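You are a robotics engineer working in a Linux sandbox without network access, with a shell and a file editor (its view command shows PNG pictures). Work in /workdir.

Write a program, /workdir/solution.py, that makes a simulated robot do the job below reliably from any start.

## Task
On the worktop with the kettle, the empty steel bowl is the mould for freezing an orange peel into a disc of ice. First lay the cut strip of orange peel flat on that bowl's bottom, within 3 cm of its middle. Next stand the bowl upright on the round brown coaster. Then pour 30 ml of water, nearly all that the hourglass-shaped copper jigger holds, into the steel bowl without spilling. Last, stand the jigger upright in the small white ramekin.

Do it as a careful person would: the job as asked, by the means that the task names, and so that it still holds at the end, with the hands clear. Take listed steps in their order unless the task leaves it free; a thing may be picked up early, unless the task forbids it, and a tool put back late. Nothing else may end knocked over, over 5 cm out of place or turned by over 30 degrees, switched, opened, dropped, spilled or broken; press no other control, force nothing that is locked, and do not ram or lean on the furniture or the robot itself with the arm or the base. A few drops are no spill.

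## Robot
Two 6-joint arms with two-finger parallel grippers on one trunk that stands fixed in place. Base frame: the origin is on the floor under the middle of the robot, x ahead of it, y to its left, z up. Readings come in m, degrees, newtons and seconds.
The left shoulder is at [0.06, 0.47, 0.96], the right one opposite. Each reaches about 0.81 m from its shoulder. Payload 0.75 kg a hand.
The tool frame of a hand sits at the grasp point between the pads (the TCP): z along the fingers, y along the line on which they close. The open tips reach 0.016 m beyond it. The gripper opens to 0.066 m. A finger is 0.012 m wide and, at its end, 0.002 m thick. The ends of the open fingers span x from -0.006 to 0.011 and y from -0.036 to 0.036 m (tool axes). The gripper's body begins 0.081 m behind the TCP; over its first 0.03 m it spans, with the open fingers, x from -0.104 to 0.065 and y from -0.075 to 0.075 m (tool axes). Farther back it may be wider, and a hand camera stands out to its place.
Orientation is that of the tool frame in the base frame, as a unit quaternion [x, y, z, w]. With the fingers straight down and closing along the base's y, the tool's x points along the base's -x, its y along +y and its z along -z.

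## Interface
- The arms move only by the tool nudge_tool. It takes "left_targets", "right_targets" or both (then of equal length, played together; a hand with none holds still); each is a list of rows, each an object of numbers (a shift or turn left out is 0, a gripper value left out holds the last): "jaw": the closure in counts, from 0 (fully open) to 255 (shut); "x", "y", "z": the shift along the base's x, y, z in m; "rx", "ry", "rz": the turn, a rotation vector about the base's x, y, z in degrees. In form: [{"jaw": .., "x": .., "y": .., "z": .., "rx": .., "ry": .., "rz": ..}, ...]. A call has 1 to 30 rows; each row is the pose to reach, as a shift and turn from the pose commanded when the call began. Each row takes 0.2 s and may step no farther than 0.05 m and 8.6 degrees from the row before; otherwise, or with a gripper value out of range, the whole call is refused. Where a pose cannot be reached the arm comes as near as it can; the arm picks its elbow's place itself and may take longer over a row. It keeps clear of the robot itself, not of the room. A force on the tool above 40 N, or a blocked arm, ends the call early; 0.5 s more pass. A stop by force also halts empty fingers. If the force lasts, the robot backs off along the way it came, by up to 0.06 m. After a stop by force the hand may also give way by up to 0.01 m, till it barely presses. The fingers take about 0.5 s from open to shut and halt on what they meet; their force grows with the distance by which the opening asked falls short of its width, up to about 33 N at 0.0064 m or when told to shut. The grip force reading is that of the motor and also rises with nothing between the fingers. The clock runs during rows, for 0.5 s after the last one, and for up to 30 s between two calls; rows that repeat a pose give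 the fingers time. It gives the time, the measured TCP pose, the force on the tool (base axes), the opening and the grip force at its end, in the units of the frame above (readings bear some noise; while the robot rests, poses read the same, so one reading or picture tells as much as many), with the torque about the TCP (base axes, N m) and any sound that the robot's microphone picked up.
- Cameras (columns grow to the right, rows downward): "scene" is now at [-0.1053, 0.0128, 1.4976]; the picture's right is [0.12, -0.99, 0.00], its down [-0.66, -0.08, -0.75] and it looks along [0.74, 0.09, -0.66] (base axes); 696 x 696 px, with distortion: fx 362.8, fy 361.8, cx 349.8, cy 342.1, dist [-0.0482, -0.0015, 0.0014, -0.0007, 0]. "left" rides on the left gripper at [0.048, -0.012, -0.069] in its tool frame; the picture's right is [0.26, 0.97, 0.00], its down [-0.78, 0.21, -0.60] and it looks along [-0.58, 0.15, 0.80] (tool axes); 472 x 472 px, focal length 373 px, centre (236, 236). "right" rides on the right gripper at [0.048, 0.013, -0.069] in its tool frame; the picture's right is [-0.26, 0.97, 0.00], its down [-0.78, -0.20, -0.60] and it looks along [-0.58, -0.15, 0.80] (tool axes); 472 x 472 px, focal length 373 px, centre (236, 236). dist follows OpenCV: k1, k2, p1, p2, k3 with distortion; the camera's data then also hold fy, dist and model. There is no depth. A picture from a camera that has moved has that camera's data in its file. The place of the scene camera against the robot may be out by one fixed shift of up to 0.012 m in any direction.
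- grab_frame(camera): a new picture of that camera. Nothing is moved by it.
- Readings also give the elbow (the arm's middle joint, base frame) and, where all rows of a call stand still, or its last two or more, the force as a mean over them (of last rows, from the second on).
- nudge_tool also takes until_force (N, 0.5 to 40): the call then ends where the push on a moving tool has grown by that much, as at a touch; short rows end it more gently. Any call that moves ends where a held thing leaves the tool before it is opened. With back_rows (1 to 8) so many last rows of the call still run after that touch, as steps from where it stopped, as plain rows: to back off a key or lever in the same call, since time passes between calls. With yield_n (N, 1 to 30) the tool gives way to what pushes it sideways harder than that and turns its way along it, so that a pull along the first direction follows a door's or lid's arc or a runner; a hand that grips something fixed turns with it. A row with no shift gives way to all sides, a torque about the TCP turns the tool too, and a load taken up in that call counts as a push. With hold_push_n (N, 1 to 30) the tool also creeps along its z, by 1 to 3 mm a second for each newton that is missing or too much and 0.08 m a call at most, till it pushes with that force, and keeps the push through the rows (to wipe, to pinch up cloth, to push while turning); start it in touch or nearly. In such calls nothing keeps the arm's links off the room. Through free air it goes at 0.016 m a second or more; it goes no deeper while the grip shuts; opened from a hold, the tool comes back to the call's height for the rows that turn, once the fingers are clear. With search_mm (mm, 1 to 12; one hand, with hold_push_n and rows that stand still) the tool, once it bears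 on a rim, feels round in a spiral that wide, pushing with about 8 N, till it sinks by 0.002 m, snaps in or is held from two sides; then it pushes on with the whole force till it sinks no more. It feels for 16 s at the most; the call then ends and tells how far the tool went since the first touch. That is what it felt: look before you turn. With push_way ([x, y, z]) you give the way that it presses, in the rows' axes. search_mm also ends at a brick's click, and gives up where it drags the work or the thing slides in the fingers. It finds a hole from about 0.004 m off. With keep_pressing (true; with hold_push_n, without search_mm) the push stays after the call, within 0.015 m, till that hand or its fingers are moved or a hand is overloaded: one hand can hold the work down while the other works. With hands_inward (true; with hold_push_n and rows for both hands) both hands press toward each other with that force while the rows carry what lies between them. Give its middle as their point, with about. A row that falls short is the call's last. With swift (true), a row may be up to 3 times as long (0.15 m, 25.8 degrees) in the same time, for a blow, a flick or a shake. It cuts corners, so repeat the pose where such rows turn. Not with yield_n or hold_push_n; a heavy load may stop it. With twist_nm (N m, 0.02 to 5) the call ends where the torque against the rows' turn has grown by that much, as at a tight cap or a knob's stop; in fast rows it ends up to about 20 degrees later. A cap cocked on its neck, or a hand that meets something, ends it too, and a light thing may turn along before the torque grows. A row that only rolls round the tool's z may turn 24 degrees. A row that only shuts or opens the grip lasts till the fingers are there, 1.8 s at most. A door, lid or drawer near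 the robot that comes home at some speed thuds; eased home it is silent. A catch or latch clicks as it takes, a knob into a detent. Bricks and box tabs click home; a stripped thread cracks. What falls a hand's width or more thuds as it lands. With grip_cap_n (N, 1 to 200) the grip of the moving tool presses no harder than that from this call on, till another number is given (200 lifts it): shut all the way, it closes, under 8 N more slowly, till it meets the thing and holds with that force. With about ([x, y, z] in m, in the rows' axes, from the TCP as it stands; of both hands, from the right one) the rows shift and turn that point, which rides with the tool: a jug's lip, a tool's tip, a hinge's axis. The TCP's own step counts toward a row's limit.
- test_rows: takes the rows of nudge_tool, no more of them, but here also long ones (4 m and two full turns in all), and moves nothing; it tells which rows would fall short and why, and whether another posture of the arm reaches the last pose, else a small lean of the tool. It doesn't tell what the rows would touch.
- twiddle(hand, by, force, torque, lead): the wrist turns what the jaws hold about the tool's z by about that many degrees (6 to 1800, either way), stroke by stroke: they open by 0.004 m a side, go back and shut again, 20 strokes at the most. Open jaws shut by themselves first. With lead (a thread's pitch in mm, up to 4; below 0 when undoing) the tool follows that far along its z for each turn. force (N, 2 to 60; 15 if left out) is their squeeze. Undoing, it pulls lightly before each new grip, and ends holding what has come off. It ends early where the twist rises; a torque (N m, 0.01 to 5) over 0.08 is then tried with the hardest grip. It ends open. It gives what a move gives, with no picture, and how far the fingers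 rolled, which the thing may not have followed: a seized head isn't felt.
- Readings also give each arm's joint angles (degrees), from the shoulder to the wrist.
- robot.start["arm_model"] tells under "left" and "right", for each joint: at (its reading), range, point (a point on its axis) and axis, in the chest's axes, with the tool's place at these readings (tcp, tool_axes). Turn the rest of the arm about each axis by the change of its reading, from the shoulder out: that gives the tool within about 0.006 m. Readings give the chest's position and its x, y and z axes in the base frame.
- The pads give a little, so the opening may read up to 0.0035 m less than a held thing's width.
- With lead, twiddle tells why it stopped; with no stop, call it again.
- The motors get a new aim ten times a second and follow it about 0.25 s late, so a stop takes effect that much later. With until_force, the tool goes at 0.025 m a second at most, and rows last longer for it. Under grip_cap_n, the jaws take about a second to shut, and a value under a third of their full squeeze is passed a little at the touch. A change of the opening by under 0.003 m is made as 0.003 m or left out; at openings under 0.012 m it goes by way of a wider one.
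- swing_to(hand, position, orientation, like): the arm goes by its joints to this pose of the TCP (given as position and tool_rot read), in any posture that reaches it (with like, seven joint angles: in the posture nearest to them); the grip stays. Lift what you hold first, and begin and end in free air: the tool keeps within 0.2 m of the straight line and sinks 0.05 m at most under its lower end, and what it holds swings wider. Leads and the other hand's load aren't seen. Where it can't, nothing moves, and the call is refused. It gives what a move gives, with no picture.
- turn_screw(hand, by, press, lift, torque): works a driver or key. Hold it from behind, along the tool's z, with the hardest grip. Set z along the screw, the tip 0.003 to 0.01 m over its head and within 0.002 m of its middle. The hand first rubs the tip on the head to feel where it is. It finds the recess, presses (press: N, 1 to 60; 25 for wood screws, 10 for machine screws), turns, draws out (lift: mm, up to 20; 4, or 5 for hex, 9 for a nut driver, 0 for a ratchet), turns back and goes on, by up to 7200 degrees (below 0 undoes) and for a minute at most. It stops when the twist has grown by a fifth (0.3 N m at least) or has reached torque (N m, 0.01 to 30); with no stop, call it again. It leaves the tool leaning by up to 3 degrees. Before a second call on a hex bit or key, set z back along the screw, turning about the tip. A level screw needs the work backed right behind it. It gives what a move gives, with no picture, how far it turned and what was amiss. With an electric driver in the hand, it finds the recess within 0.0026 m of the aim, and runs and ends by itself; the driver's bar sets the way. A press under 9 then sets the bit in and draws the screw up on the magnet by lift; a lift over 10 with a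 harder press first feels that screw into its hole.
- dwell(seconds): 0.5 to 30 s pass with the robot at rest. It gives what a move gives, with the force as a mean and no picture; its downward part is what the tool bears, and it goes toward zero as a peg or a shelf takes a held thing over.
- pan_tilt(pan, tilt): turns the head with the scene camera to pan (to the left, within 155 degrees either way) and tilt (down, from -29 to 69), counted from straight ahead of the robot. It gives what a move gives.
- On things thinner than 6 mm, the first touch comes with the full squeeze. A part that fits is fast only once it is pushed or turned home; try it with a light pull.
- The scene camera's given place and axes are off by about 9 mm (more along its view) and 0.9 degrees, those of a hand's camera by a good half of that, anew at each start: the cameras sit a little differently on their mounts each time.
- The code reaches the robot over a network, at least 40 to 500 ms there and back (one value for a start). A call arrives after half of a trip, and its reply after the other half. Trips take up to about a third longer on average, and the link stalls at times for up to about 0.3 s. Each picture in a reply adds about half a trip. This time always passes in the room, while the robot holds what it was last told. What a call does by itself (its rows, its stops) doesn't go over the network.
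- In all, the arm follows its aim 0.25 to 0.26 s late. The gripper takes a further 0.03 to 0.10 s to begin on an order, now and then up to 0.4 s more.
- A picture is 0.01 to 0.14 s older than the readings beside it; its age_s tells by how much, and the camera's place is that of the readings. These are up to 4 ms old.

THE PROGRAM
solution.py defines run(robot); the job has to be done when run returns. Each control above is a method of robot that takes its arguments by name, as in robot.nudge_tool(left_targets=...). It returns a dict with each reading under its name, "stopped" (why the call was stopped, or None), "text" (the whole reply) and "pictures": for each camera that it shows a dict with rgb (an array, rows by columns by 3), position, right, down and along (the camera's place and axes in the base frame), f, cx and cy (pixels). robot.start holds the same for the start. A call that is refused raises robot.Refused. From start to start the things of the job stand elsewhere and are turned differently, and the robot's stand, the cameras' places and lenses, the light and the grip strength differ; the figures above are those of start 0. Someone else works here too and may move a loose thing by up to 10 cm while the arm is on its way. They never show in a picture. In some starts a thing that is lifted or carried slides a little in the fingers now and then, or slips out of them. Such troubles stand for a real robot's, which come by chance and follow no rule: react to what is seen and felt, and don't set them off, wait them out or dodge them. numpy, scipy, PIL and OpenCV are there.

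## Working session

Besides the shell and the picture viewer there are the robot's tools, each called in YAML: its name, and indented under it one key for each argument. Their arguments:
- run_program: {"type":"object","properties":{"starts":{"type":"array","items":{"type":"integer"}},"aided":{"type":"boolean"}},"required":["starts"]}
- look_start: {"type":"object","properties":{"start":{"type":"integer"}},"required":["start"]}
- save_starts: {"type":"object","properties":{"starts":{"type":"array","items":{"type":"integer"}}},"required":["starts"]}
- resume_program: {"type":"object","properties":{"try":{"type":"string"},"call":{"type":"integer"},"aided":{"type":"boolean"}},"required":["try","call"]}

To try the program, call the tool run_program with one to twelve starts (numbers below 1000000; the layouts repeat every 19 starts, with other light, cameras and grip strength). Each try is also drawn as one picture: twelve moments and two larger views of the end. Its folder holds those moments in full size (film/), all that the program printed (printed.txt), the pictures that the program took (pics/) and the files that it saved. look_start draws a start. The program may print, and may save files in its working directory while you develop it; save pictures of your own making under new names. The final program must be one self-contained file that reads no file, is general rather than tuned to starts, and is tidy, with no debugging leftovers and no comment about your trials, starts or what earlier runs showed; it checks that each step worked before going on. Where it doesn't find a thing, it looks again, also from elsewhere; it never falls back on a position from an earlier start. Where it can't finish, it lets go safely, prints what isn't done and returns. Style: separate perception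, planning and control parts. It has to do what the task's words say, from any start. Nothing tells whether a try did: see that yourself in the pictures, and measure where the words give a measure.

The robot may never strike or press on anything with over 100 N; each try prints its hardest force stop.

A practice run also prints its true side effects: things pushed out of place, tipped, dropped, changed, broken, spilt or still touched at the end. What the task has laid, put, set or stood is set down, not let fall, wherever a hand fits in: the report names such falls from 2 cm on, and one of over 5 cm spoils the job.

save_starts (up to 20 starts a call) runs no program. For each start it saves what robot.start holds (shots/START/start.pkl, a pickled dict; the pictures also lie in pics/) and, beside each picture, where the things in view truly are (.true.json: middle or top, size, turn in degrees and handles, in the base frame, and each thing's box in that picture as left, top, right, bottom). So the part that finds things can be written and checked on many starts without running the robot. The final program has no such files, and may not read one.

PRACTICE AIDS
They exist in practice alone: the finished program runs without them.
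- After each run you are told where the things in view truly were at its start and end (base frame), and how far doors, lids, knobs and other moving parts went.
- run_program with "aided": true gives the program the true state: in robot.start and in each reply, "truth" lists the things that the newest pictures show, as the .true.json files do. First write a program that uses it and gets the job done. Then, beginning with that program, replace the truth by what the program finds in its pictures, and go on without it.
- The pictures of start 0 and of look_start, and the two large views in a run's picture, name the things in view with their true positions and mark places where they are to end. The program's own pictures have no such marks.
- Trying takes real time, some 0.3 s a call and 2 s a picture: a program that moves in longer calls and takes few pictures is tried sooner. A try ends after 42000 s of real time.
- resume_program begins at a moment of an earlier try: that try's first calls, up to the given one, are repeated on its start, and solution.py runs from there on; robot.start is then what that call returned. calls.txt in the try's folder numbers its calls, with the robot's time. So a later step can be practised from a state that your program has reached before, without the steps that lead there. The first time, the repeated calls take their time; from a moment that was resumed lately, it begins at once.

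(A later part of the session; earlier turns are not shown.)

```bash
cd /workdir; cat src/f_job.py
```

```text
# ======================================================================================================
# The job
# ======================================================================================================

POUR = 30.0             # ml
CLINGING = 1.5          # ml that stay in a tilted jigger beyond what its shape holds
PEEL_BEND = 0.6         # the peel is held by its own spring, bent to this share of its width
LIGHT_GRIP = 7          # N
ATTEMPTS = 5


def need(plan, what):
    if plan is None:
        raise Trouble("there is no reachable and clear pose to " + what)
    return plan.poses


class Job:
    def __init__(self, robot):
        self.link, self.world = Link(robot), World()
        self.eyes = Eyes(self.link, self.world)
        self.arms = {side: Arm(self.link, self.world, side) for side in SHOULDERS}
        self.taken_at = {}
        self.jigger_arm, self.pour_tilt, self.poured = None, None, False

    # ---- looking ----

    def sees(self, camera, name):
        return name in self.eyes.look(camera, name)[1]

    def turn_head(self, pan, tilt):
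        if np.abs(np.subtract(self.link.readings["head pan, tilt"], (pan, tilt))).max() > 1:
            self.link.call("pan_tilt", pan=pan, tilt=tilt)
            self.world.head_moved()

    def free_arms(self):
        return [arm for arm in self.arms.values() if not arm.load]

    def rest(self, *arms):
        for arm in arms:
            arm.travel(arm.planner.rest())

    def look_from(self, arm, point, distance, pitch, *wanted):
        """Points a hand's camera at a place and looks; returns the View and the names of the things seen."""
        arm.set_jaws(OPEN)
        plan = arm.planner.view_of(point, distance, pitch, self.eyes.mounts[arm.side], arm.joints)
        if plan:
            arm.travel(plan.poses[0])
        return self.eyes.look(arm.side, *wanted)

    def find(self, name):
        """Looks for a thing from ever more places until it is seen."""
        if self.sees("scene", name):
            return
        self.rest(*self.free_arms())
        if self.sees("scene", name):
            return
        spots = [at_height((0.48, y), TOP) for y in (0.1, -0.15, 0.33, -0.33)]
        if name in self.world.known:
            spots.insert(0, self.world.foot(name))
        for spot in spots:
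            arm = min(self.free_arms(), key=lambda free: gap(SHOULDERS[free.side], spot))
            found = name in self.look_from(arm, spot, 0.3, 85, name)[1]
            self.rest(arm)
            if found:
                return
            self.world.known.discard(name)
            if self.sees("scene", name):
                return
        for pan in (25, -25):
            self.turn_head(pan, 42)
            found = self.sees("scene", name)
            self.turn_head(0, 45)
            if found:
                return
        raise Trouble("the %s is not to be seen" % name)

    def survey(self):
        """Clears the view, finds all things, and lets each hand's camera learn how its arm really stands."""
        self.turn_head(0, 45)
        self.eyes.look("scene", "jigger")
        for arm in self.arms.values():
            self.eyes.look(arm.side)
            self.rest(arm)
        self.world.known.clear()
        self.eyes.view("scene").spot_fixtures()
        self.eyes.look("scene", *THINGS)
        for name in THINGS:
            if name not in self.world.known:
                self.find(name)

    def get_bearings(self, arm, *names):
        """A look from afar with the wall's tiles in view, which tells the errors of the joints."""
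        middle = np.mean([self.world.foot(name) for name in names], axis=0)
        self.look_from(arm, middle + UP * 0.06, 0.36, 62, *names)

    def close_in(self, arm, name, plan, what):
        """Goes to the first pose of a plan and looks again, until the thing is where the plan has it."""
        for _ in range(5):
            if name not in self.world.known:
                self.find(name)
            arm.travel(need(plan(), what)[0])
            if not any([self.sees("scene", name), self.sees(arm.side, name)]):
                if not arm.load:
                    self.rest(arm)
                self.find(name)
                if not arm.load:
                    continue
            poses = need(plan(), what)
            distance, angle = arm.pose.apart(poses[0])
            if distance < 0.02 and angle < 12:
                return poses
        raise Trouble("the %s does not stay in its place" % name)

    def shift_of(self, name, *cameras):
        """Looks at a thing once more, just before a hand gets to it; returns by how much its place has changed."""
        before = self.world.foot(name)
        for camera in cameras:
            self.eyes.look(camera, name)
        shift = self.world.foot(name) - before
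        if np.linalg.norm(shift) > 0.012:
            raise Trouble("the %s has been moved" % name)
        return shift

    # ---- taking and letting go ----

    def holds(self, arm, name):
        if name == "peel":
            return self.eyes.peel_between_fingers(arm.side)
        least, most = HELD_WIDTHS[name]
        return least < arm.width < most

    def take(self, arm, name, rise):
        """Lifts what the closed fingers hold, and checks that it comes along."""
        if not self.holds(arm, name):
            raise Trouble("the fingers missed the " + name)
        hold = hold_for(arm.pose, self.world.foot(name))
        if name != "bowl":
            hold = hold.shifted([0, -(hold.p + hold.R[:, 2] * JIGGER_GRIP * (name == "jigger"))[1], 0])
        self.world.loads[arm.side], self.taken_at[arm.side] = Load(name, hold), arm.pose
        self.world.known.discard(name)
        self.world.arm_moved(arm.side, 15)
        arm.glide(arm.pose.shifted(UP * rise), 0.004)
        self.check_hold(arm)

    def check_hold(self, arm):
        if not self.holds(arm, arm.load.name):
            raise Trouble("the %s has slipped from the fingers" % arm.load.name)

    def forget_load(self, arm):
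        self.world.put(arm.load.name, (arm.pose @ arm.load.pose).p, 0.02)
        self.world.loads[arm.side] = None

    def let_go(self, arm, back):
        """Opens the fingers by no more than is needed, and draws them back along their length."""
        name = arm.load.name
        self.forget_load(arm)
        arm.set_jaws({"peel": self.world.peel_width + 0.008, "bowl": 0.025, "jigger": 0.046}[name], gradually=True)
        if name == "jigger":
            arm.glide(arm.pose.shifted(UP * 0.012), 0.003)
        way = UP if name == "peel" else -arm.pose.R[:, 2]
        arm.glide(arm.pose.shifted(way * back), 0.006)

    def recover(self):
        """Brings each hand clear of the things after a step went wrong."""
        for arm in self.arms.values():
            if arm.load and not self.holds(arm, arm.load.name):
                self.forget_load(arm)
            pose = arm.pose
            if arm.load:
                arm.glide(pose.shifted(UP * np.clip(TOP + 0.06 - (pose @ arm.load.pose).p[2], 0, 0.04)), 0.006)
            elif pose.p[2] < TOP + 0.14:
                arm.set_jaws(max(arm.width + 0.012, 0.046), gradually=True)
                arm.glide(pose.shifted(UP * 0.01), 0.004)
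                arm.glide(arm.pose.shifted(-0.065 * pose.R[:, 2]), 0.008)

    def put_back(self, arm):
        """Sets what the hand holds down where it was taken from."""
        spot = self.taken_at[arm.side]
        arm.travel(spot.shifted(UP * 0.03))
        arm.lower(spot, 0.008)
        self.let_go(arm, 0.07)

    def empty_hands(self, but):
        for arm in self.arms.values():
            if arm.load and arm.load.name != but:
                self.put_back(arm)

    # ---- the peel ----

    def peel_lies_right(self):
        return {"peel", "bowl"} <= self.world.known and gap(self.world.foot("peel"), self.world.foot("bowl")) < 0.022

    def pick_peel(self, arm):
        arm.set_jaws(PEEL_OPENING)
        over, grasp = self.close_in(arm, "peel", lambda: arm.planner.peel_pick(arm.joints), "take the peel")
        arm.glide(over.towards(grasp, 0.3), 0.004)
        grasp = grasp.shifted(self.shift_of("peel", arm.side))
        arm.glide(grasp.shifted(UP * 0.012), 0.0025)
        if arm.lower(grasp, 0.01):
            self.note_touch(arm, grasp.p[2])
        arm.set_jaws(PEEL_BEND * self.world.peel_width, LIGHT_GRIP)
        self.take(arm, "peel", 0.025)

    def note_touch(self, arm, z):
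        """Tells the World that the TCP is at height z, unless that is far from what it holds."""
        read, keys = joints_for(arm.side, self.link.pose(arm.side)), [arm.side + " joints", arm.side + " slop"]

        def misses(state):
            return (tool_pose(arm.side, read + self.world.joint_errors(arm.side, state)).p[2:] - z) / 0.002

        if self.world.surprise(keys, misses) < 3:
            self.world.correct(keys, misses)

    def lay_peel(self):
        arm = self.arms["left"]
        if not arm.load:
            if "peel" not in self.world.known or self.taken_at:
                self.find("peel")
            if self.peel_lies_right():
                return
            self.get_bearings(arm, "peel", "bowl", "coaster")
            self.pick_peel(arm)
        over, lay = self.close_in(arm, "bowl", lambda: arm.planner.peel_lay(arm.load, arm.joints), "lay the peel")
        self.check_hold(arm)
        arm.glide(over, 0.004)
        arm.glide(lay.shifted(UP * 0.014), 0.003)
        lay = lay.shifted(self.shift_of("bowl", "scene"))
        arm.lower(lay.shifted(UP * 0.004), 0.0)
        self.let_go(arm, 0.075)
        arm.set_jaws(OPEN)
        if "peel" not in self.eyes.look(arm.side, "peel", "bowl")[1]:
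            self.find("peel")
        if not self.peel_lies_right():
            raise Trouble("the peel does not lie in the middle of the bowl")

    # ---- the bowl ----

    def bowl_stands_right(self):
        return ({"bowl", "coaster"} <= self.world.known
                and gap(self.world.foot("bowl"), self.world.foot("coaster")) < 0.014)

    def pick_bowl(self, arm):
        arm.set_jaws(BOWL_OPENING)
        over, grasp = self.close_in(arm, "bowl", lambda: arm.planner.bowl_pick(arm.joints), "take the bowl")
        arm.glide(over.towards(grasp, 0.35), 0.003)
        grasp = grasp.shifted(self.shift_of("bowl", arm.side))
        arm.glide(grasp)
        arm.set_jaws(0, LIGHT_GRIP)
        arm.set_jaws(0)
        self.world.known.discard("peel")
        self.take(arm, "bowl", 0.03)

    def stand_bowl(self):
        arm = self.arms["left"]
        self.empty_hands(but="bowl")
        if not arm.load:
            self.find("bowl")
            if self.bowl_stands_right():
                return
            self.pick_bowl(arm)
        for _ in range(4):
            self.eyes.look("scene", "coaster")
            over, stand, _ = need(arm.planner.bowl_stand(arm.load, arm.joints), "stand the bowl on the coaster")
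            if arm.pose.apart(over)[0] < 0.012:
                break
            arm.travel(over)
            self.check_hold(arm)
        arm.glide(stand.shifted(UP * 0.016), 0.002)
        arm.lower(stand, 0.002)
        self.let_go(arm, 0.055)
        self.eyes.look(arm.side, "bowl")
        self.look_from(arm, self.world.foot("bowl"), 0.26, 88, "bowl", "coaster")
        self.rest(arm)
        self.find("bowl")
        self.eyes.look("scene", "bowl", "coaster")
        if not self.bowl_stands_right():
            raise Trouble("the bowl does not stand on the middle of the coaster")

    # ---- the jigger ----

    def choose_jigger_arm(self, tilt):
        plans = {side: arm.planner.jigger_pick(arm.joints, tilt) for side, arm in self.arms.items()}
        costs = {side: plan.cost + 8 * (side == "left") for side, plan in plans.items() if plan}
        if not costs:
            raise Trouble("neither arm can work the jigger")
        arm = self.arms[min(costs, key=costs.get)]
        self.rest(*(other for other in self.arms.values() if other is not arm))
        return arm

    def measure_water(self, arm):
        """Millilitres in the jigger, from the water's line on its wall."""
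        amounts = []
        for pitch, distance in ((88, 0.15), (80, 0.13), (96, 0.14), (72, 0.15)):
            mouth = self.world.foot("jigger") + UP * (JIGGER.height - 0.02)
            view, seen = self.look_from(arm, mouth, distance, pitch, "jigger")
            height = water_height(view.picture, view.sightings["jigger"].pose) if "jigger" in seen else None
            amounts += [water_in_jigger(height)] if height else []
            if len(amounts) > 1 and np.diff(sorted(amounts)).min() < 1.5:
                break
        return float(np.median(amounts)) if amounts else None

    def pick_jigger(self, tilt):
        self.find("jigger")
        arm = self.jigger_arm = self.choose_jigger_arm(tilt)
        self.get_bearings(arm, "jigger", "ramekin")
        if tilt and not self.pour_tilt:
            spare = (self.measure_water(arm) or 0) - POUR
            self.pour_tilt = tilt_to_keep((spare if spare > 0 else 0.15 * POUR) - CLINGING)
        arm.set_jaws(JIGGER_OPENING)
        before, near, grasp = self.close_in(arm, "jigger", lambda: arm.planner.jigger_pick(arm.joints, tilt),
                                            "take the jigger")
        arm.glide(before, 0.004)
        arm.glide(near, 0.003)
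        grasp = grasp.shifted(self.shift_of("jigger", arm.side))
        arm.glide(grasp)
        arm.glide(grasp.shifted(self.shift_of("jigger", arm.side)))
        arm.set_jaws(0, LIGHT_GRIP)
        arm.set_jaws(0)
        self.take(arm, "jigger", 0.02)
        self.eyes.look(arm.side)

    def pour_water(self):
        if self.poured:
            return
        if not (self.jigger_arm and self.jigger_arm.load):
            self.stand_bowl()
            self.pick_jigger(tilt_to_keep(0.1 * POUR))
        arm = self.jigger_arm
        poses = self.close_in(arm, "bowl", lambda: arm.planner.pour(arm.load, arm.joints, self.pour_tilt), "pour")
        if not self.bowl_stands_right():
            self.put_back(arm)
            raise Trouble("the bowl no longer stands on the coaster")
        course = [pose @ facing(arm.load.pose) for pose in poses]

        def tilt_through(stations, pace):
            tools = [station @ facing(arm.load.pose).inverse() for station in stations]
            arm.follow(np.array([arm.joints] + [joints_for(arm.side, tool) for tool in tools]), pace, stride=5)
            self.check_hold(arm)
            return tools[-1]

        arm.settle(tilt_through(course[:5], CALM), 0.004)
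        shift = self.shift_of("bowl", arm.side, "scene")
        course = [station.shifted(shift) for station in course]
        for stations in (course[5:10], course[10:12]):
            tilt_through(stations, SLOW)
            self.eyes.look(arm.side)
        for _ in range(6):
            tilt_through(course[-1:], SLOW / 2)
            self.poured = angle_between((arm.pose @ arm.load.pose).R[:, 2], UP) > self.pour_tilt - 0.5
            if self.poured:
                break
        self.link.call("dwell", seconds=3)
        tilt_through(course[::-1], CALM)
        if not self.poured:
            raise Trouble("the jigger was not tilted far enough")

    def jigger_stands_right(self):
        return ({"jigger", "ramekin"} <= self.world.known
                and gap(self.world.foot("jigger"), self.world.foot("ramekin")) < 0.022)

    def stand_jigger(self):
        if not (self.jigger_arm and self.jigger_arm.load):
            self.find("jigger")
            if self.jigger_stands_right():
                return
            self.pick_jigger(None)
        arm = self.jigger_arm
        _, over, stand, _ = self.close_in(arm, "ramekin", lambda: arm.planner.jigger_stand(arm.load, arm.joints),
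                                          "stand the jigger in the ramekin")
        self.check_hold(arm)
        arm.glide(over, 0.003)
        stand = stand.shifted(self.shift_of("ramekin", arm.side, "scene"))
        arm.glide(stand.shifted(UP * 0.045), 0.003)
        if not arm.lower(stand, 0.012) or arm.pose.p[2] > stand.p[2] + 0.012:
            raise Trouble("the jigger has not met the ramekin's floor")
        self.let_go(arm, 0.075)
        if "jigger" not in self.eyes.look(arm.side, "jigger", "ramekin")[1]:
            self.find("jigger")
        self.rest(arm)
        self.eyes.look("scene", "jigger", "ramekin")
        if not self.jigger_stands_right():
            raise Trouble("the jigger does not stand in the ramekin")

    # ---- the whole ----

    def attempt(self, *steps):
        """Does these steps, with a few tries; returns None, or else why the last try failed."""
        reason = None
        for _ in range(ATTEMPTS):
            try:
                if reason:
                    self.recover()
                for step in steps:
                    step()
                return None
            except Trouble as trouble:
                reason = str(trouble)
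                print("Trouble:", reason)
        return reason

    def run(self):
        steps = [("find the things", self.survey),
                 ("lay the peel in the bowl", self.lay_peel),
                 ("stand the bowl on the coaster", self.stand_bowl),
                 ("pour the water", self.pour_water),
                 ("stand the jigger in the ramekin", self.stand_jigger)]
        for number, (_, step) in enumerate(steps):
            reason = self.attempt(step)
            if reason:
                self.attempt(self.recover, lambda: self.empty_hands(but=None), lambda: self.rest(*self.free_arms()))
                print("Not done: %s (%s)." % (", ".join(task for task, _ in steps[number:]), reason))
                return
        print("Done.")


def run(robot):
    Job(robot).run()
```

```bash
cd /workdir; cat src/d_plan.py
```

```text
# ======================================================================================================
# Planning
# ======================================================================================================

JIGGER = SHAPES["jigger"]
MARGIN = 0.025          # clearance that is sought between a hand and other things
PEEL_OPENING, BOWL_OPENING, JIGGER_OPENING = 0.064, 0.04, 0.052
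JIGGER_GRIP = 0.056     # height at which the jigger is gripped, just over its waist
JIGGER_WAIST = 0.024
LIP_RADIUS = 0.052      # distance of the jigger's lip from the bowl's axis while it pours
POUR_STATIONS = 13
BOWL_BERTH = ((0.04, 0.06, 0.068, 0.094, 0.1), (0.02, 0.04, 0.067, 0.067, 0.008))     # least height by radius

Plan = namedtuple("Plan", "cost poses")


def water_in_jigger(height, tilt=0.0):
    """Millilitres in the jigger when the water meets its lowest wall `height` over the foot."""
    step = 0.0002
    heights = np.arange(JIGGER_BOTTOM + step / 2, JIGGER.height, step)
    radii = JIGGER.radius_at(heights) - JIGGER_WALL
    shore = (heights - height) / np.tan(np.radians(max(tilt, 1e-3))) + JIGGER.radius_at(height) - JIGGER_WALL
    shore = np.clip(shore / radii, -1, 1)
    return 1e6 * step * float((radii ** 2 * (np.arccos(shore) - shore * np.sqrt(1 - shore ** 2))).sum())


def tilt_to_keep(millilitres):
    """Tilt at which the jigger pours out all but so much."""
    tilts = np.arange(85.0, 20.0, -0.5)
    return float(np.interp(millilitres, [water_in_jigger(JIGGER.height, tilt) + 1e-6 * (90 - tilt)
                                         for tilt in tilts], tilts))


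def load_points(load):
    if load is None:
        return np.zeros((0, 3))
    if load.name == "peel":
        return load.pose.to_outer(Shape.circle(-0.008, 0.032, 12))
    return load.pose.to_outer(SHAPES[load.name].surface(16))


def hold_for(tool, foot):
    """Pose in the tool frame of a thing that stands upright at `foot`."""
    return tool.inverse() @ standing(foot)


def facing(hold):
    """The same hold of a round thing, with its x axis turned the way that the fingers point."""
    return Pose(hold.p, hold.R @ about_z(heading(hold.R[2])))


def pouring_course(hold, tilt, way, aside):
    """Tool poses in the bowl's frame that tilt the jigger towards the heading `way`, and the water's mean fall.

    The lip stays over the ring between the peel and the bowl's wall, `aside` degrees round from the near
    side, and as low as the jigger and the hand allow: water that falls far splashes out.
    """
    body = np.vstack(GRIPPER_PARTS + [finger_points(JIGGER_WAIST)] + [hold.to_outer(
        Shape.circle(h, JIGGER.radius_at(h), 12)) for h in np.linspace(0, JIGGER.height, 13)])
    lip, tools, heights = -LIP_RADIUS * level(way - aside), [], []
    angles = np.linspace(0, tilt, POUR_STATIONS)
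    for angle in angles:
        R = turn(angle * level(way + 90))
        tools.append(Pose(lip - R @ (JIGGER.radius * level(way) + JIGGER.height * UP), R) @ hold.inverse())
        points = tools[-1].to_outer(body)
        heights.append((np.interp(np.hypot(points[:, 0], points[:, 1]), *BOWL_BERTH) - points[:, 2]).max())
    for k in range(1, len(angles)):
        heights[k] = max(heights[k:] + [heights[k - 1] - 0.003 * angles[1]])
    return [tool.shifted(UP * height) for tool, height in zip(tools, heights)], np.mean(heights[len(angles) // 2:])


class Planner:
    """Chooses poses and paths for one arm, clear of what the World holds."""

    def __init__(self, world, side):
        self.world, self.side = world, side

    def bearing(self, point):
        return heading(point - SHOULDERS[self.side])

    def _obstacles(self, skip):
        things = [(self.world.foot(name), SHAPES[name].radius, SHAPES[name].height)
                  for name in self.world.known if name not in skip and name in ("bowl", "jigger", "ramekin")]
        rows = [(*foot[:2], radius, foot[2] + height) for foot, radius, height in
                things + list(self.world.fixtures.values())]
        return np.array(rows).reshape(-1, 4)

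    def _gauge(self, width, load, skip, floor):
        """A function that gives the clearance of the arm at some joint angles."""
        hand = np.vstack(GRIPPER_PARTS + [finger_points(width), load_points(load)])
        x, y, radius, top = self._obstacles(skip).T

        def clearance(q):
            elbow, wrist, tool = arm_chain(self.side, q)
            points = np.vstack([tool.to_outer(hand), link_points(elbow, wrist)])
            beside = np.hypot(points[:, :1] - x, points[:, 1:2] - y) - radius
            above = points[:, 2:] - top
            apart = np.where((beside > 0) & (above > 0), np.hypot(beside, above), np.maximum(beside, above))
            return min(apart.min(initial=1), points[:, 2].min() - floor)

        return clearance

    def _best(self, options, now, width, load=None, skip=(), extra=None):
        """The cheapest of the options (cost, poses) that is in reach and clear, or None."""
        clearance, best = self._gauge(width, load, skip, TOP - MARGIN), None
        for cost, poses in sorted(options, key=lambda option: option[0]):
            if best and cost >= best.cost:
                break
            joints = np.array([joints_for(self.side, pose) for pose in poses])
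            room = joint_room(joints)
            if room < 0 or np.abs(np.diff(joints, axis=0)).max(initial=0) > 60:
                continue
            cost += 0.3 * max(0, 10 - room) + 0.012 * np.abs(joints[0] - now).sum()
            if best and cost >= best.cost:
                continue
            clear = min(clearance(q) for q in joints)
            cost += 300 * max(0, MARGIN - clear) + (extra(poses) if extra else 0)
            if clear > 0.002 and cost < (best.cost if best else 1e3):
                best = Plan(cost, poses)
        return best

    # ---- paths ----

    def straight(self, start, goal):
        """Joint angles along the straight line from the joint angles `start` to the pose `goal`."""
        first = tool_pose(self.side, start)
        distance, angle = first.apart(goal)
        parts = np.linspace(0, 1, int(max(distance / 0.012, angle / 4)) + 2)
        return np.array([start] + [joints_for(self.side, first.towards(goal, part)) for part in parts[1:]])

    def swept(self, start, goal):
        end = joints_for(self.side, goal)
        return np.linspace(start, end, int(np.abs(end - start).max() / 2.5) + 2)

    def _ways(self, start, goal, level_only):
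        """Candidate paths as lists of legs, the lowest and shortest first."""
        first = tool_pose(self.side, start)
        low, aside = max(first.p[2], goal.p[2]), np.cross(UP, unit(goal.p - first.p))
        stations = [[]]
        for rise in (0, 0.03, 0.06, 0.1, 0.15):
            ends = [Pose(at_height(pose.p, low + rise), pose.R) for pose in (first, goal)]
            stations += [ends, ends[:1], ends[1:]]
            stations += [[ends[0], ends[0].towards(ends[1], 0.5).shifted(aside * by), ends[1]]
                         for by in (0.05, -0.05, 0.11, -0.11)]
        for vias, kind in itertools.product(stations, (self.straight,) if level_only else (self.straight, self.swept)):
            legs, q = [], start
            for pose in vias + [goal]:
                legs.append(kind(q, pose))
                q = legs[-1][-1]
            yield legs

    def route(self, start, goal, width, load, skip=()):
        """Legs of joint angles that lead to `goal` clear of all things; a load stays level."""
        clearance = self._gauge(width, load, skip, TOP)
        ends = [start, joints_for(self.side, goal)]
        tight = [(tool_pose(self.side, q).p, clearance(q)) for q in ends]
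        least_room = min(0, joint_room(np.array(ends))) - 2
        best, best_spare = None, -0.012
        for legs in self._ways(start, goal, load is not None):
            path = np.vstack(legs)
            if joint_room(path) < least_room or np.abs(np.diff(path, axis=0)).max() > 20:
                continue
            spare = 1
            for q in path:
                here = tool_pose(self.side, q).p
                need = min([MARGIN] + [clear + 0.3 * np.linalg.norm(here - end) for end, clear in tight])
                spare = min(spare, clearance(q) - need)
                if spare <= best_spare:
                    break
            if spare > best_spare:
                best, best_spare = legs, spare
            if spare > -0.003:
                break
        if best is None:
            raise Trouble("there is no clear way for the %s arm" % self.side)
        return best

    # ---- poses ----

    def rest(self):
        return Pose(SHOULDERS[self.side] * [0, 1.06, 0] + [0.28, 0, TOP + 0.25], pointing(0, 88))

    def view_of(self, point, distance, pitch, mount, now):
        """A pose from which the hand's camera sees `point`, with the fingers about `pitch` below level."""
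        target = mount.to_outer(unit([0, -0.15, 1]) * distance)
        options = []
        for more, swing, far in itertools.product((0, -10, -20, -30, 10), (0, 25, -25, 50, -50), (1, 1.25, 0.8)):
            R = pointing(self.bearing(point) + swing, pitch + more)
            pose = Pose(point - R @ (mount.p + (target - mount.p) * far), R)
            if pose.p[2] < TOP + 0.24:
                options.append((abs(more) / 5 + abs(swing) / 25 + 10 * abs(far - 1), [pose]))
        return self._best(options, now, OPEN)

    def peel_pick(self, now):
        """Poses over and at the peel, leaning no more than its way into the bowl needs."""
        foot, options = self.world.foot("peel"), []
        for lean, turned, flip in itertools.product((0, 10, -10, 20, -20, 30, -30), (0, 10, -10, 20, -20), (0, 180)):
            R = pointing(self.world.peel_axis + turned + flip, 90 + lean)
            grasp = Pose(foot - TIP * R[:, 2] + UP * 0.006 * abs(np.sin(np.radians(lean))), R)
            options.append((abs(lean) / 4 + abs(turned) / 3, [grasp.shifted(UP * 0.065), grasp]))
        onward = {}

        def laying(poses):
            key = round(poses[1].R[2, 0], 2)
            if key not in onward:
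                onward[key] = self.peel_lay(Load("peel", hold_for(poses[1], foot)), now)
            return onward[key].cost if onward[key] else 500

        in_bowl = self.world.floor_under("peel") > TOP and gap(foot, self.world.foot("bowl")) < SHAPES["bowl"].radius
        return self._best(options, now, PEEL_OPENING, None, ("bowl",) if in_bowl else (), laying)

    def peel_lay(self, load, now):
        """Poses over the bowl and with the peel on its bottom."""
        bottom = self.world.foot("bowl") + UP * FLOORS["bowl"]
        outward, options = level(self.bearing(bottom)), []
        for yaw, short, tip in itertools.product(range(0, 360, 15), (0, 0.008), (0, 10, 20)):
            peel = Pose(bottom - short * outward, turn(-tip * np.cross(UP, outward)) @ about_z(yaw))
            lay = peel.shifted(UP * 0.03 * np.sin(np.radians(tip))) @ load.pose.inverse()
            options.append((300 * short + tip, [lay.shifted(UP * 0.078), lay]))

        def rim_cost(poses):
            body = poses[1].to_outer(np.vstack(GRIPPER_PARTS)) - bottom
            near_rim = np.abs(np.hypot(body[:, 0], body[:, 1]) - SHAPES["bowl"].radius) < 0.022
            spare = body[near_rim, 2].min(initial=1) - SHAPES["bowl"].height + FLOORS["bowl"]
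            return 1e3 if spare < 0.003 else 400 * max(0, 0.015 - spare)

        return self._best(options, now, PEEL_OPENING, load, ("bowl",), rim_cost)

    def bowl_pick(self, now):
        """Poses over and at the bowl's rim, at a place from which it can be stood on the coaster."""
        foot, options = self.world.foot("bowl"), []
        for swing, lean, flip in itertools.product(range(-100, 101, 20), (6, 14, 22, 30), (90, -90)):
            inward = level(self.bearing(foot) + swing)
            R = turn(-lean * np.cross(UP, inward)) @ pointing(heading(inward) + flip, 90)
            grasp = Pose(foot - 0.0785 * inward + UP * 0.047, R)
            options.append((abs(swing) / 25 + (lean - 6) / 3, [grasp.shifted(-0.055 * R[:, 2]), grasp]))
        onward = {}

        def standing_cost(poses):
            key = round(poses[1].R[2, 1], 2)
            if key not in onward:
                load = Load("bowl", hold_for(poses[1], foot))
                onward[key] = self.bowl_stand(load, joints_for(self.side, poses[1]))
            return onward[key].cost if onward[key] else 1e3

        return self._best(options, now, BOWL_OPENING, None, ("bowl",), standing_cost)

    def bowl_stand(self, load, now):
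        """Poses over the coaster, with the bowl on it, and clear of its rim again."""
        foot = self.world.foot("coaster") + UP * FLOORS["coaster"]
        for x, y, radius, _ in self._obstacles(("bowl",)):
            spare = gap(foot, (x, y)) - radius - SHAPES["bowl"].radius
            foot = foot + unit(foot - [x, y, foot[2]]) * np.clip(0.018 - spare, 0, 0.006)
        options = []
        for yaw in range(0, 360, 10):
            stand = Pose(foot, about_z(yaw)) @ load.pose.inverse()
            options.append((0, [stand.shifted(UP * 0.03), stand, stand.shifted(-0.05 * stand.R[:, 2])]))
        return self._best(options, now, BOWL_OPENING, load, ("bowl",))

    def jigger_pick(self, now, tilt):
        """Poses before and at the jigger, for a hold that allows pouring (unless tilt is None) and standing it."""
        foot, options = self.world.foot("jigger"), []
        for swing, pitch in itertools.product(range(-72, 73, 8), (32, 38, 26)):
            R = pointing(self.bearing(foot) + swing, pitch)
            grasp = Pose(foot + UP * JIGGER_GRIP + 0.002 * level(self.bearing(foot) + swing), R)
            options.append((abs(swing) / 25 + abs(pitch - 33) / 3,
                            [grasp.shifted(-0.075 * R[:, 2]), grasp.shifted(-0.035 * R[:, 2]), grasp]))
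        onward = {}

        def later_cost(poses):
            q = joints_for(self.side, poses[-1])
            key = (round(poses[-1].R[2, 2], 2), q[3] > 0)
            if key not in onward:
                load = Load("jigger", hold_for(poses[-1], foot))
                plans = [self.jigger_stand(load, q)] + ([self.pour(load, q, tilt)] if tilt else [])
                onward[key] = sum(plan.cost if plan else 1e3 for plan in plans)
            return onward[key]

        in_ramekin = self.world.floor_under("jigger") > TOP + FLOORS["coaster"]
        return self._best(options, now, JIGGER_OPENING, None, ("jigger", "ramekin")[:1 + in_ramekin], later_cost)

    def pour(self, load, now, tilt):
        """Poses from upright over the bowl's rim to `tilt`, at even steps of the tilt, with the lip kept low."""
        bowl, hold, options = self.world.foot("bowl"), facing(load.pose), []
        for way, side, aside in itertools.product((45, 60, 75, 90), (1, -1), (15, 45, 70)):
            course, fall = pouring_course(hold, tilt, way * side, aside * side)
            for swing in range(-96, 97, 12):
                frame = Pose(bowl, about_z(self.bearing(bowl) + swing))
                options.append((abs(swing) / 40 + 400 * (fall - 0.08), [frame @ tool for tool in course]))
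        return self._best(options, now, JIGGER_WAIST, load, ("bowl",))

    def jigger_stand(self, load, now, foot=None):
        """Poses before the ramekin, over it, with the jigger in it (or at `foot`), and drawn back from it."""
        foot = self.world.foot("ramekin") + UP * FLOORS["ramekin"] if foot is None else foot
        grip, options = facing(load.pose).inverse(), []
        for swing in range(-72, 73, 8):
            ahead = level(self.bearing(foot) + swing)
            stand = Pose(foot, about_z(heading(ahead))) @ grip
            options.append((abs(swing) / 25, [stand.shifted(UP * 0.06 - 0.07 * ahead), stand.shifted(UP * 0.06), stand,
                                              stand.shifted(UP * 0.012 - 0.075 * stand.R[:, 2])]))
        return self._best(options, now, JIGGER_OPENING, None, ("jigger", "ramekin"))
```

```bash
cd /workdir; cat src/e_arm.py; cat dev/hooks.py
```

```text
# ======================================================================================================
# Control
# ======================================================================================================

BRISK, CALM, SLOW = 0.026, 0.014, 0.007                     # paces, in m a row
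DEAD_BAND = np.array([0.12, 0.7, 0.35, 0.2, 0.3, 0.05])     # by so much a joint's aim must lead it against friction
FINEST = np.array([0.07, 0.07, 0.08, 0.25, 0.2, 0.4])       # no joint is turned back for less than this
HELD_WIDTHS = {"bowl": (0.0009, 0.015), "jigger": (0.015, 0.042)}


class Link:
    """Calls the robot and keeps its newest readings."""

    def __init__(self, robot):
        self.robot, self.readings = robot, robot.start

    def call(self, control, **arguments):
        try:
            reply = getattr(self.robot, control)(**arguments)
        except self.robot.Refused as refusal:
            raise Trouble("%s was refused: %s" % (control, refusal))
        if "left_position" in reply:
            self.readings = reply
        return reply

    def picture(self, camera):
        return self.call("grab_frame", camera=camera)["pictures"][camera]

    def pose(self, side):
        return Pose(np.array(self.readings[side + "_position"]),
                    Rotation.from_quat(self.readings[side + "_tool_rot"]).as_matrix())

    def width(self, side):
        return self.readings[side + "_width"]


class Arm:
    """Moves one arm so that its true joint angles, as the World knows them, follow a path."""

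    def __init__(self, link, world, side):
        self.link, self.world, self.side = link, world, side
        self.planner = Planner(world, side)
        self._start_afresh()

    def _start_afresh(self):
        self.aim = joints_for(self.side, self.link.pose(self.side))
        self.lead = np.zeros(6)

    @property
    def joints(self):
        return joints_for(self.side, self.link.pose(self.side)) + self.world.joint_errors(self.side)

    @property
    def pose(self):
        return tool_pose(self.side, self.joints)

    @property
    def width(self):
        return self.link.width(self.side)

    @property
    def load(self):
        return self.world.loads[self.side]

    def _nudge(self, rows, **options):
        before = self.joints
        reply = self.link.call("nudge_tool", **{self.side + "_targets": rows}, **options)
        self.world.arm_moved(self.side, np.abs(self.joints - before).max())
        if reply["stopped"] or any("out of reach" in key for key in reply):
            self._start_afresh()
        if reply["stopped"]:
            raise Trouble("the %s arm was stopped: %s" % (self.side, reply["stopped"]))

    def _aim_along(self, aims):
        """Sends joint aims as rows of tool poses."""
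        steps = [self.aim]
        for aim in aims:
            distance, angle = tool_pose(self.side, steps[-1]).apart(tool_pose(self.side, aim))
            steps.extend(np.linspace(steps[-1], aim, int(max(distance / 0.044, angle / 7.5)) + 2)[1:])
        for first in range(1, len(steps), 30):
            origin, rows = tool_pose(self.side, self.aim), []
            for self.aim in steps[first:first + 30]:
                pose = tool_pose(self.side, self.aim)
                values = [*(pose.p - origin.p), *rotvec(pose.R @ origin.R.T)]
                rows.append(dict(zip(("x", "y", "z", "rx", "ry", "rz"), map(float, values))))
            self._nudge(rows)

    def _pass_through(self, stations):
        """One row for each of these joint angles, with each joint led against its friction."""
        turning_point, aims = self.joints, []
        offset = self.aim - self.lead - turning_point
        for q in stations:
            moving = np.abs(q - turning_point) > FINEST
            self.lead = np.where(moving, np.sign(q - turning_point) * DEAD_BAND, self.lead)
            turning_point = np.where(moving, q, turning_point)
            aims.append(q + offset + self.lead)
        self._aim_along(aims)

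    def follow(self, path, pace, stride=24):
        """Goes along a path of joint angles, and makes up for the lag after every `stride` rows."""
        poses = [tool_pose(self.side, q) for q in path]
        lengths = [max(distance, angle / 170, np.abs(change).max() / 260) + 1e-9 for (distance, angle), change in
                   zip((a.apart(b) for a, b in zip(poses, poses[1:])), np.diff(path, axis=0))]
        along = np.concatenate([[0], np.cumsum(lengths)])
        time = np.linspace(0, 1, int(along[-1] / pace) + 2)[1:]
        eased = (time - 0.07 * np.sin(2 * np.pi * time)) * along[-1]
        stations = np.column_stack([np.interp(eased, along, column) for column in np.transpose(path)])
        for chunk in np.array_split(stations, -(-len(stations) // stride)):
            self._pass_through(chunk)

    def settle(self, goal, tolerance):
        for _ in range(7):
            distance, angle = self.pose.apart(goal)
            if distance < tolerance and angle < 0.4 + 400 * tolerance:
                return
            self.follow(self.planner.swept(self.joints, goal), SLOW)
        if self.pose.apart(goal)[0] > 0.008 + tolerance:
            raise Trouble("the %s arm does not get to its place" % self.side)

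    def glide(self, goal, tolerance=0.0018, pace=SLOW):
        """A short straight move close to things."""
        path = self.planner.straight(self.joints, goal)
        if joint_room(path[-1]) < -8 or np.abs(np.diff(path, axis=0)).max() > 25:
            raise Trouble("the %s arm cannot reach that far" % self.side)
        self.follow(path, pace, stride=4)
        self.settle(goal, tolerance)

    def travel(self, goal, skip=()):
        """A move of any length round the things that are in the way."""
        for leg in self.planner.route(self.joints, goal, self.width, self.load, skip):
            if np.abs(leg[-1] - self.joints).max() > 0.5:
                self.follow(np.vstack([self.joints, leg[1:]]), CALM if self.load else BRISK, 8)
                self.settle(tool_pose(self.side, leg[-1]), 0.006)

    def lower(self, goal, beyond):
        """Feels down to `goal`, and up to `beyond` further; tells whether it met something, and then rests on it."""
        step, held_back, free_offset = 0.003, 0.0, self.aim - self.lead - self.joints
        for _ in range(60):
            z = self.pose.p[2]
            if z < goal.p[2] - beyond + 0.001:
                return False
            self._pass_through([joints_for(self.side, Pose(at_height(goal.p, z - step), goal.R))])
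            missing = step - (z - self.pose.p[2])
            held_back = max(0.0, held_back + missing - 0.0007)
            if held_back == 0:
                free_offset = self.aim - self.lead - self.joints
            if held_back > (0.0035 if z < goal.p[2] + 0.006 else 0.007):
                break
        self.lead = np.zeros(6)
        self._aim_along([self.joints + free_offset])
        return True

    def set_jaws(self, width, force=200, gradually=False):
        steps = max(1, int(abs(width - self.width) / 0.0032)) if gradually else 1
        jaws = np.clip(255 * (1 - np.linspace(self.width, width, steps + 1)[1:] / OPEN), 0, 255)
        self._nudge([{"jaw": float(jaw)} for jaw in (*jaws, jaws[-1], jaws[-1])], grip_cap_n=force)




# ---------------- development hooks ----------------
import pickle, copy, time as _time, traceback
_N = {'bowl': 'steel cube bowl', 'coaster': 'coaster', 'ramekin': 'ramekin', 'jigger': 'tall copper jigger', 'peel': 'orange peel'}
_S = dict(truth={}, calls=0, looks=[], moves=[], job=None)
_LOG = open('dev.txt', 'w')
def _p(*a):
    print('[%d %.0fs]' % (_S['calls'], _S['job'].link.readings['time']), *a, file=_LOG); _LOG.flush()
def _mm(v): return '(' + ' '.join('%.0f' % x for x in np.asarray(v) * 1000) + ')'
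def _f1(v): return '(' + ' '.join('%.1f' % x for x in v) + ')'
_call = Link.call
def _call2(self, control, **kw):
    _S['calls'] += 1
    r = _call(self, control, **kw)
    for t in r.get('truth', []): _S['truth'][t['name']] = dict(t, at=_S['calls'])
    if r.get('stopped') or any('reach' in k or 'sound' in k or 'heard' in k for k in r): _p('!!!', r['text'][:300].replace('\n', ' | '))
    if control == 'grab_frame': _S['pic'] = r['pictures'][kw['camera']]
    if control == 'nudge_tool':
        a = _S['job'].arms['left' if 'left_targets' in kw else 'right']
        _S['moves'].append((_S['calls'], a.side, a.aim.copy(), a.lead.copy(), joints_for(a.side, self.pose(a.side)), r[a.side + '_ft_force'], r[a.side + '_width']))
    return r
Link.call = _call2
_find = find_shape
def find_shape(picture, shape, feet, reach, lifts=(0.0,)):
    r = _find(picture, shape, feet, reach, lifts)
    _S.setdefault('finds', []).append('%s%s%s' % ([k for k in SHAPES if SHAPES[k] is shape][0][0], 'W' if reach > 0.06 else '', ':%.2f/%.2f/%.2f' % (r[1], r[0].quality, r[0].share) if r else ':-'))
    return r
_put = World.put
def _put2(self, name, place, spread):
    _p('   put', name, np.round(place, 3), 'was', self.foot(name).round(3) if name in self.known else None); _put(self, name, place, spread)
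World.put = _put2
_look = Eyes.look
def _look2(self, camera, *wanted):
    _S['finds'] = []; w = self.world
    pre = dict(world=copy.deepcopy(w.__dict__), mounts=dict(self.mounts), checks=dict(self.finger_checks), readings={k: v for k, v in self.link.readings.items() if k not in ('pictures', 'text')})
    before = {s: tool_pose(s, self.true_joints(s)) for s in SHOULDERS}
    v, seen = _look(self, camera, *wanted)
    _S['looks'].append(dict(pre, call=_S['calls'], camera=camera, wanted=wanted, pic=_S['pic'], truth=dict(_S['truth'])))
    s = ' '.join(n[0] + _mm((w.foot(n) - _S['truth'][_N[n]]['centre'])[:2]) if _N[n] in _S['truth'] else n[0] for n in THINGS if n in seen)
    if camera != 'scene':
        now = tool_pose(camera, self.true_joints(camera))
        s += ' | d' + _mm(now.p - before[camera].p) + _f1(rotvec(now.R @ before[camera].R.T)) + ' je' + _f1(w.joint_errors(camera))
    for side, load in w.loads.items():
        if load:
            P = tool_pose(side, self.true_joints(side)) @ load.pose; t = _S['truth'].get(_N[load.name])
            mid = P.to_outer(UP * (SHAPES[load.name].height / 2 if load.name != 'peel' else 0.004))
            s += ' | held tilt %.1f' % angle_between(P.R[:, 2], UP) + (' true %s err %s' % (t.get('tilt'), _mm(mid - t['centre'])) if t and t['at'] == _S['calls'] else '')
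    _p('look', camera, wanted, s, '|', ' '.join(_S['finds']))
    return v, seen
Eyes.look = _look2
def _wrap(cls, name, after=None):
    f = getattr(cls, name)
    def g(self, *a, **k):
        if after is None: _p('>>', name)
        r = f(self, *a, **k)
        if after: after(self, r, *a, **k)
        return r
    setattr(cls, name, g)
for _n in ('survey', 'lay_peel', 'pick_peel', 'stand_bowl', 'pick_bowl', 'pour_water', 'pick_jigger', 'stand_jigger', 'recover', 'put_back', 'find', 'let_go'): _wrap(Job, _n)
_wrap(Arm, 'glide', lambda s, r, goal, *a, **k: _p('   glide', s.side, goal.p.round(3), 'err', _mm(s.pose.p - goal.p), '%.1f' % s.pose.apart(goal)[1]))
_wrap(Arm, 'travel', lambda s, r, goal, *a, **k: _p('   travel', s.side, goal.p.round(3), 'err', _mm(s.pose.p - goal.p), 'q', s.joints.round()))
_wrap(Arm, 'lower', lambda s, r, goal, *a, **k: _p('   lower', r, 'err', _mm(s.pose.p - goal.p)))
_wrap(Arm, 'set_jaws', lambda s, r, *a, **k: _p('   jaws', a, s.width, s.link.readings[s.side + '_gripper_force']))
_wrap(Job, 'measure_water', lambda s, r, *a: (_p('WATER', r), print('water', r)))
_wh = water_height
def water_height(*a):
    r = _wh(*a); _p('   water height', r); return r
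_print = print
def run(robot):
    job = _S['job'] = Job(robot)
    global print
    def print(*a, **k):
        _print(*a, **k)
        if 'file' not in k: _p('PRINT', *a)
    try: job.run()
    except Exception: _print(traceback.format_exc()[-1500:])
    _print('calls', _S['calls'], 'time', job.link.readings['time'], 'tilt', job.pour_tilt)
    pickle.dump(dict(looks=[{k: _plain(v) for k, v in l.items()} for l in _S['looks']], moves=_S['moves']), open('looks.pkl', 'wb'))
def _plain(v):
    if isinstance(v, Pose): return ('Pose', v.p, v.R)
    if isinstance(v, Load): return ('Load', v.name, _plain(v.pose))
    if isinstance(v, dict): return {k: _plain(x) for k, x in v.items()}
    return v
```

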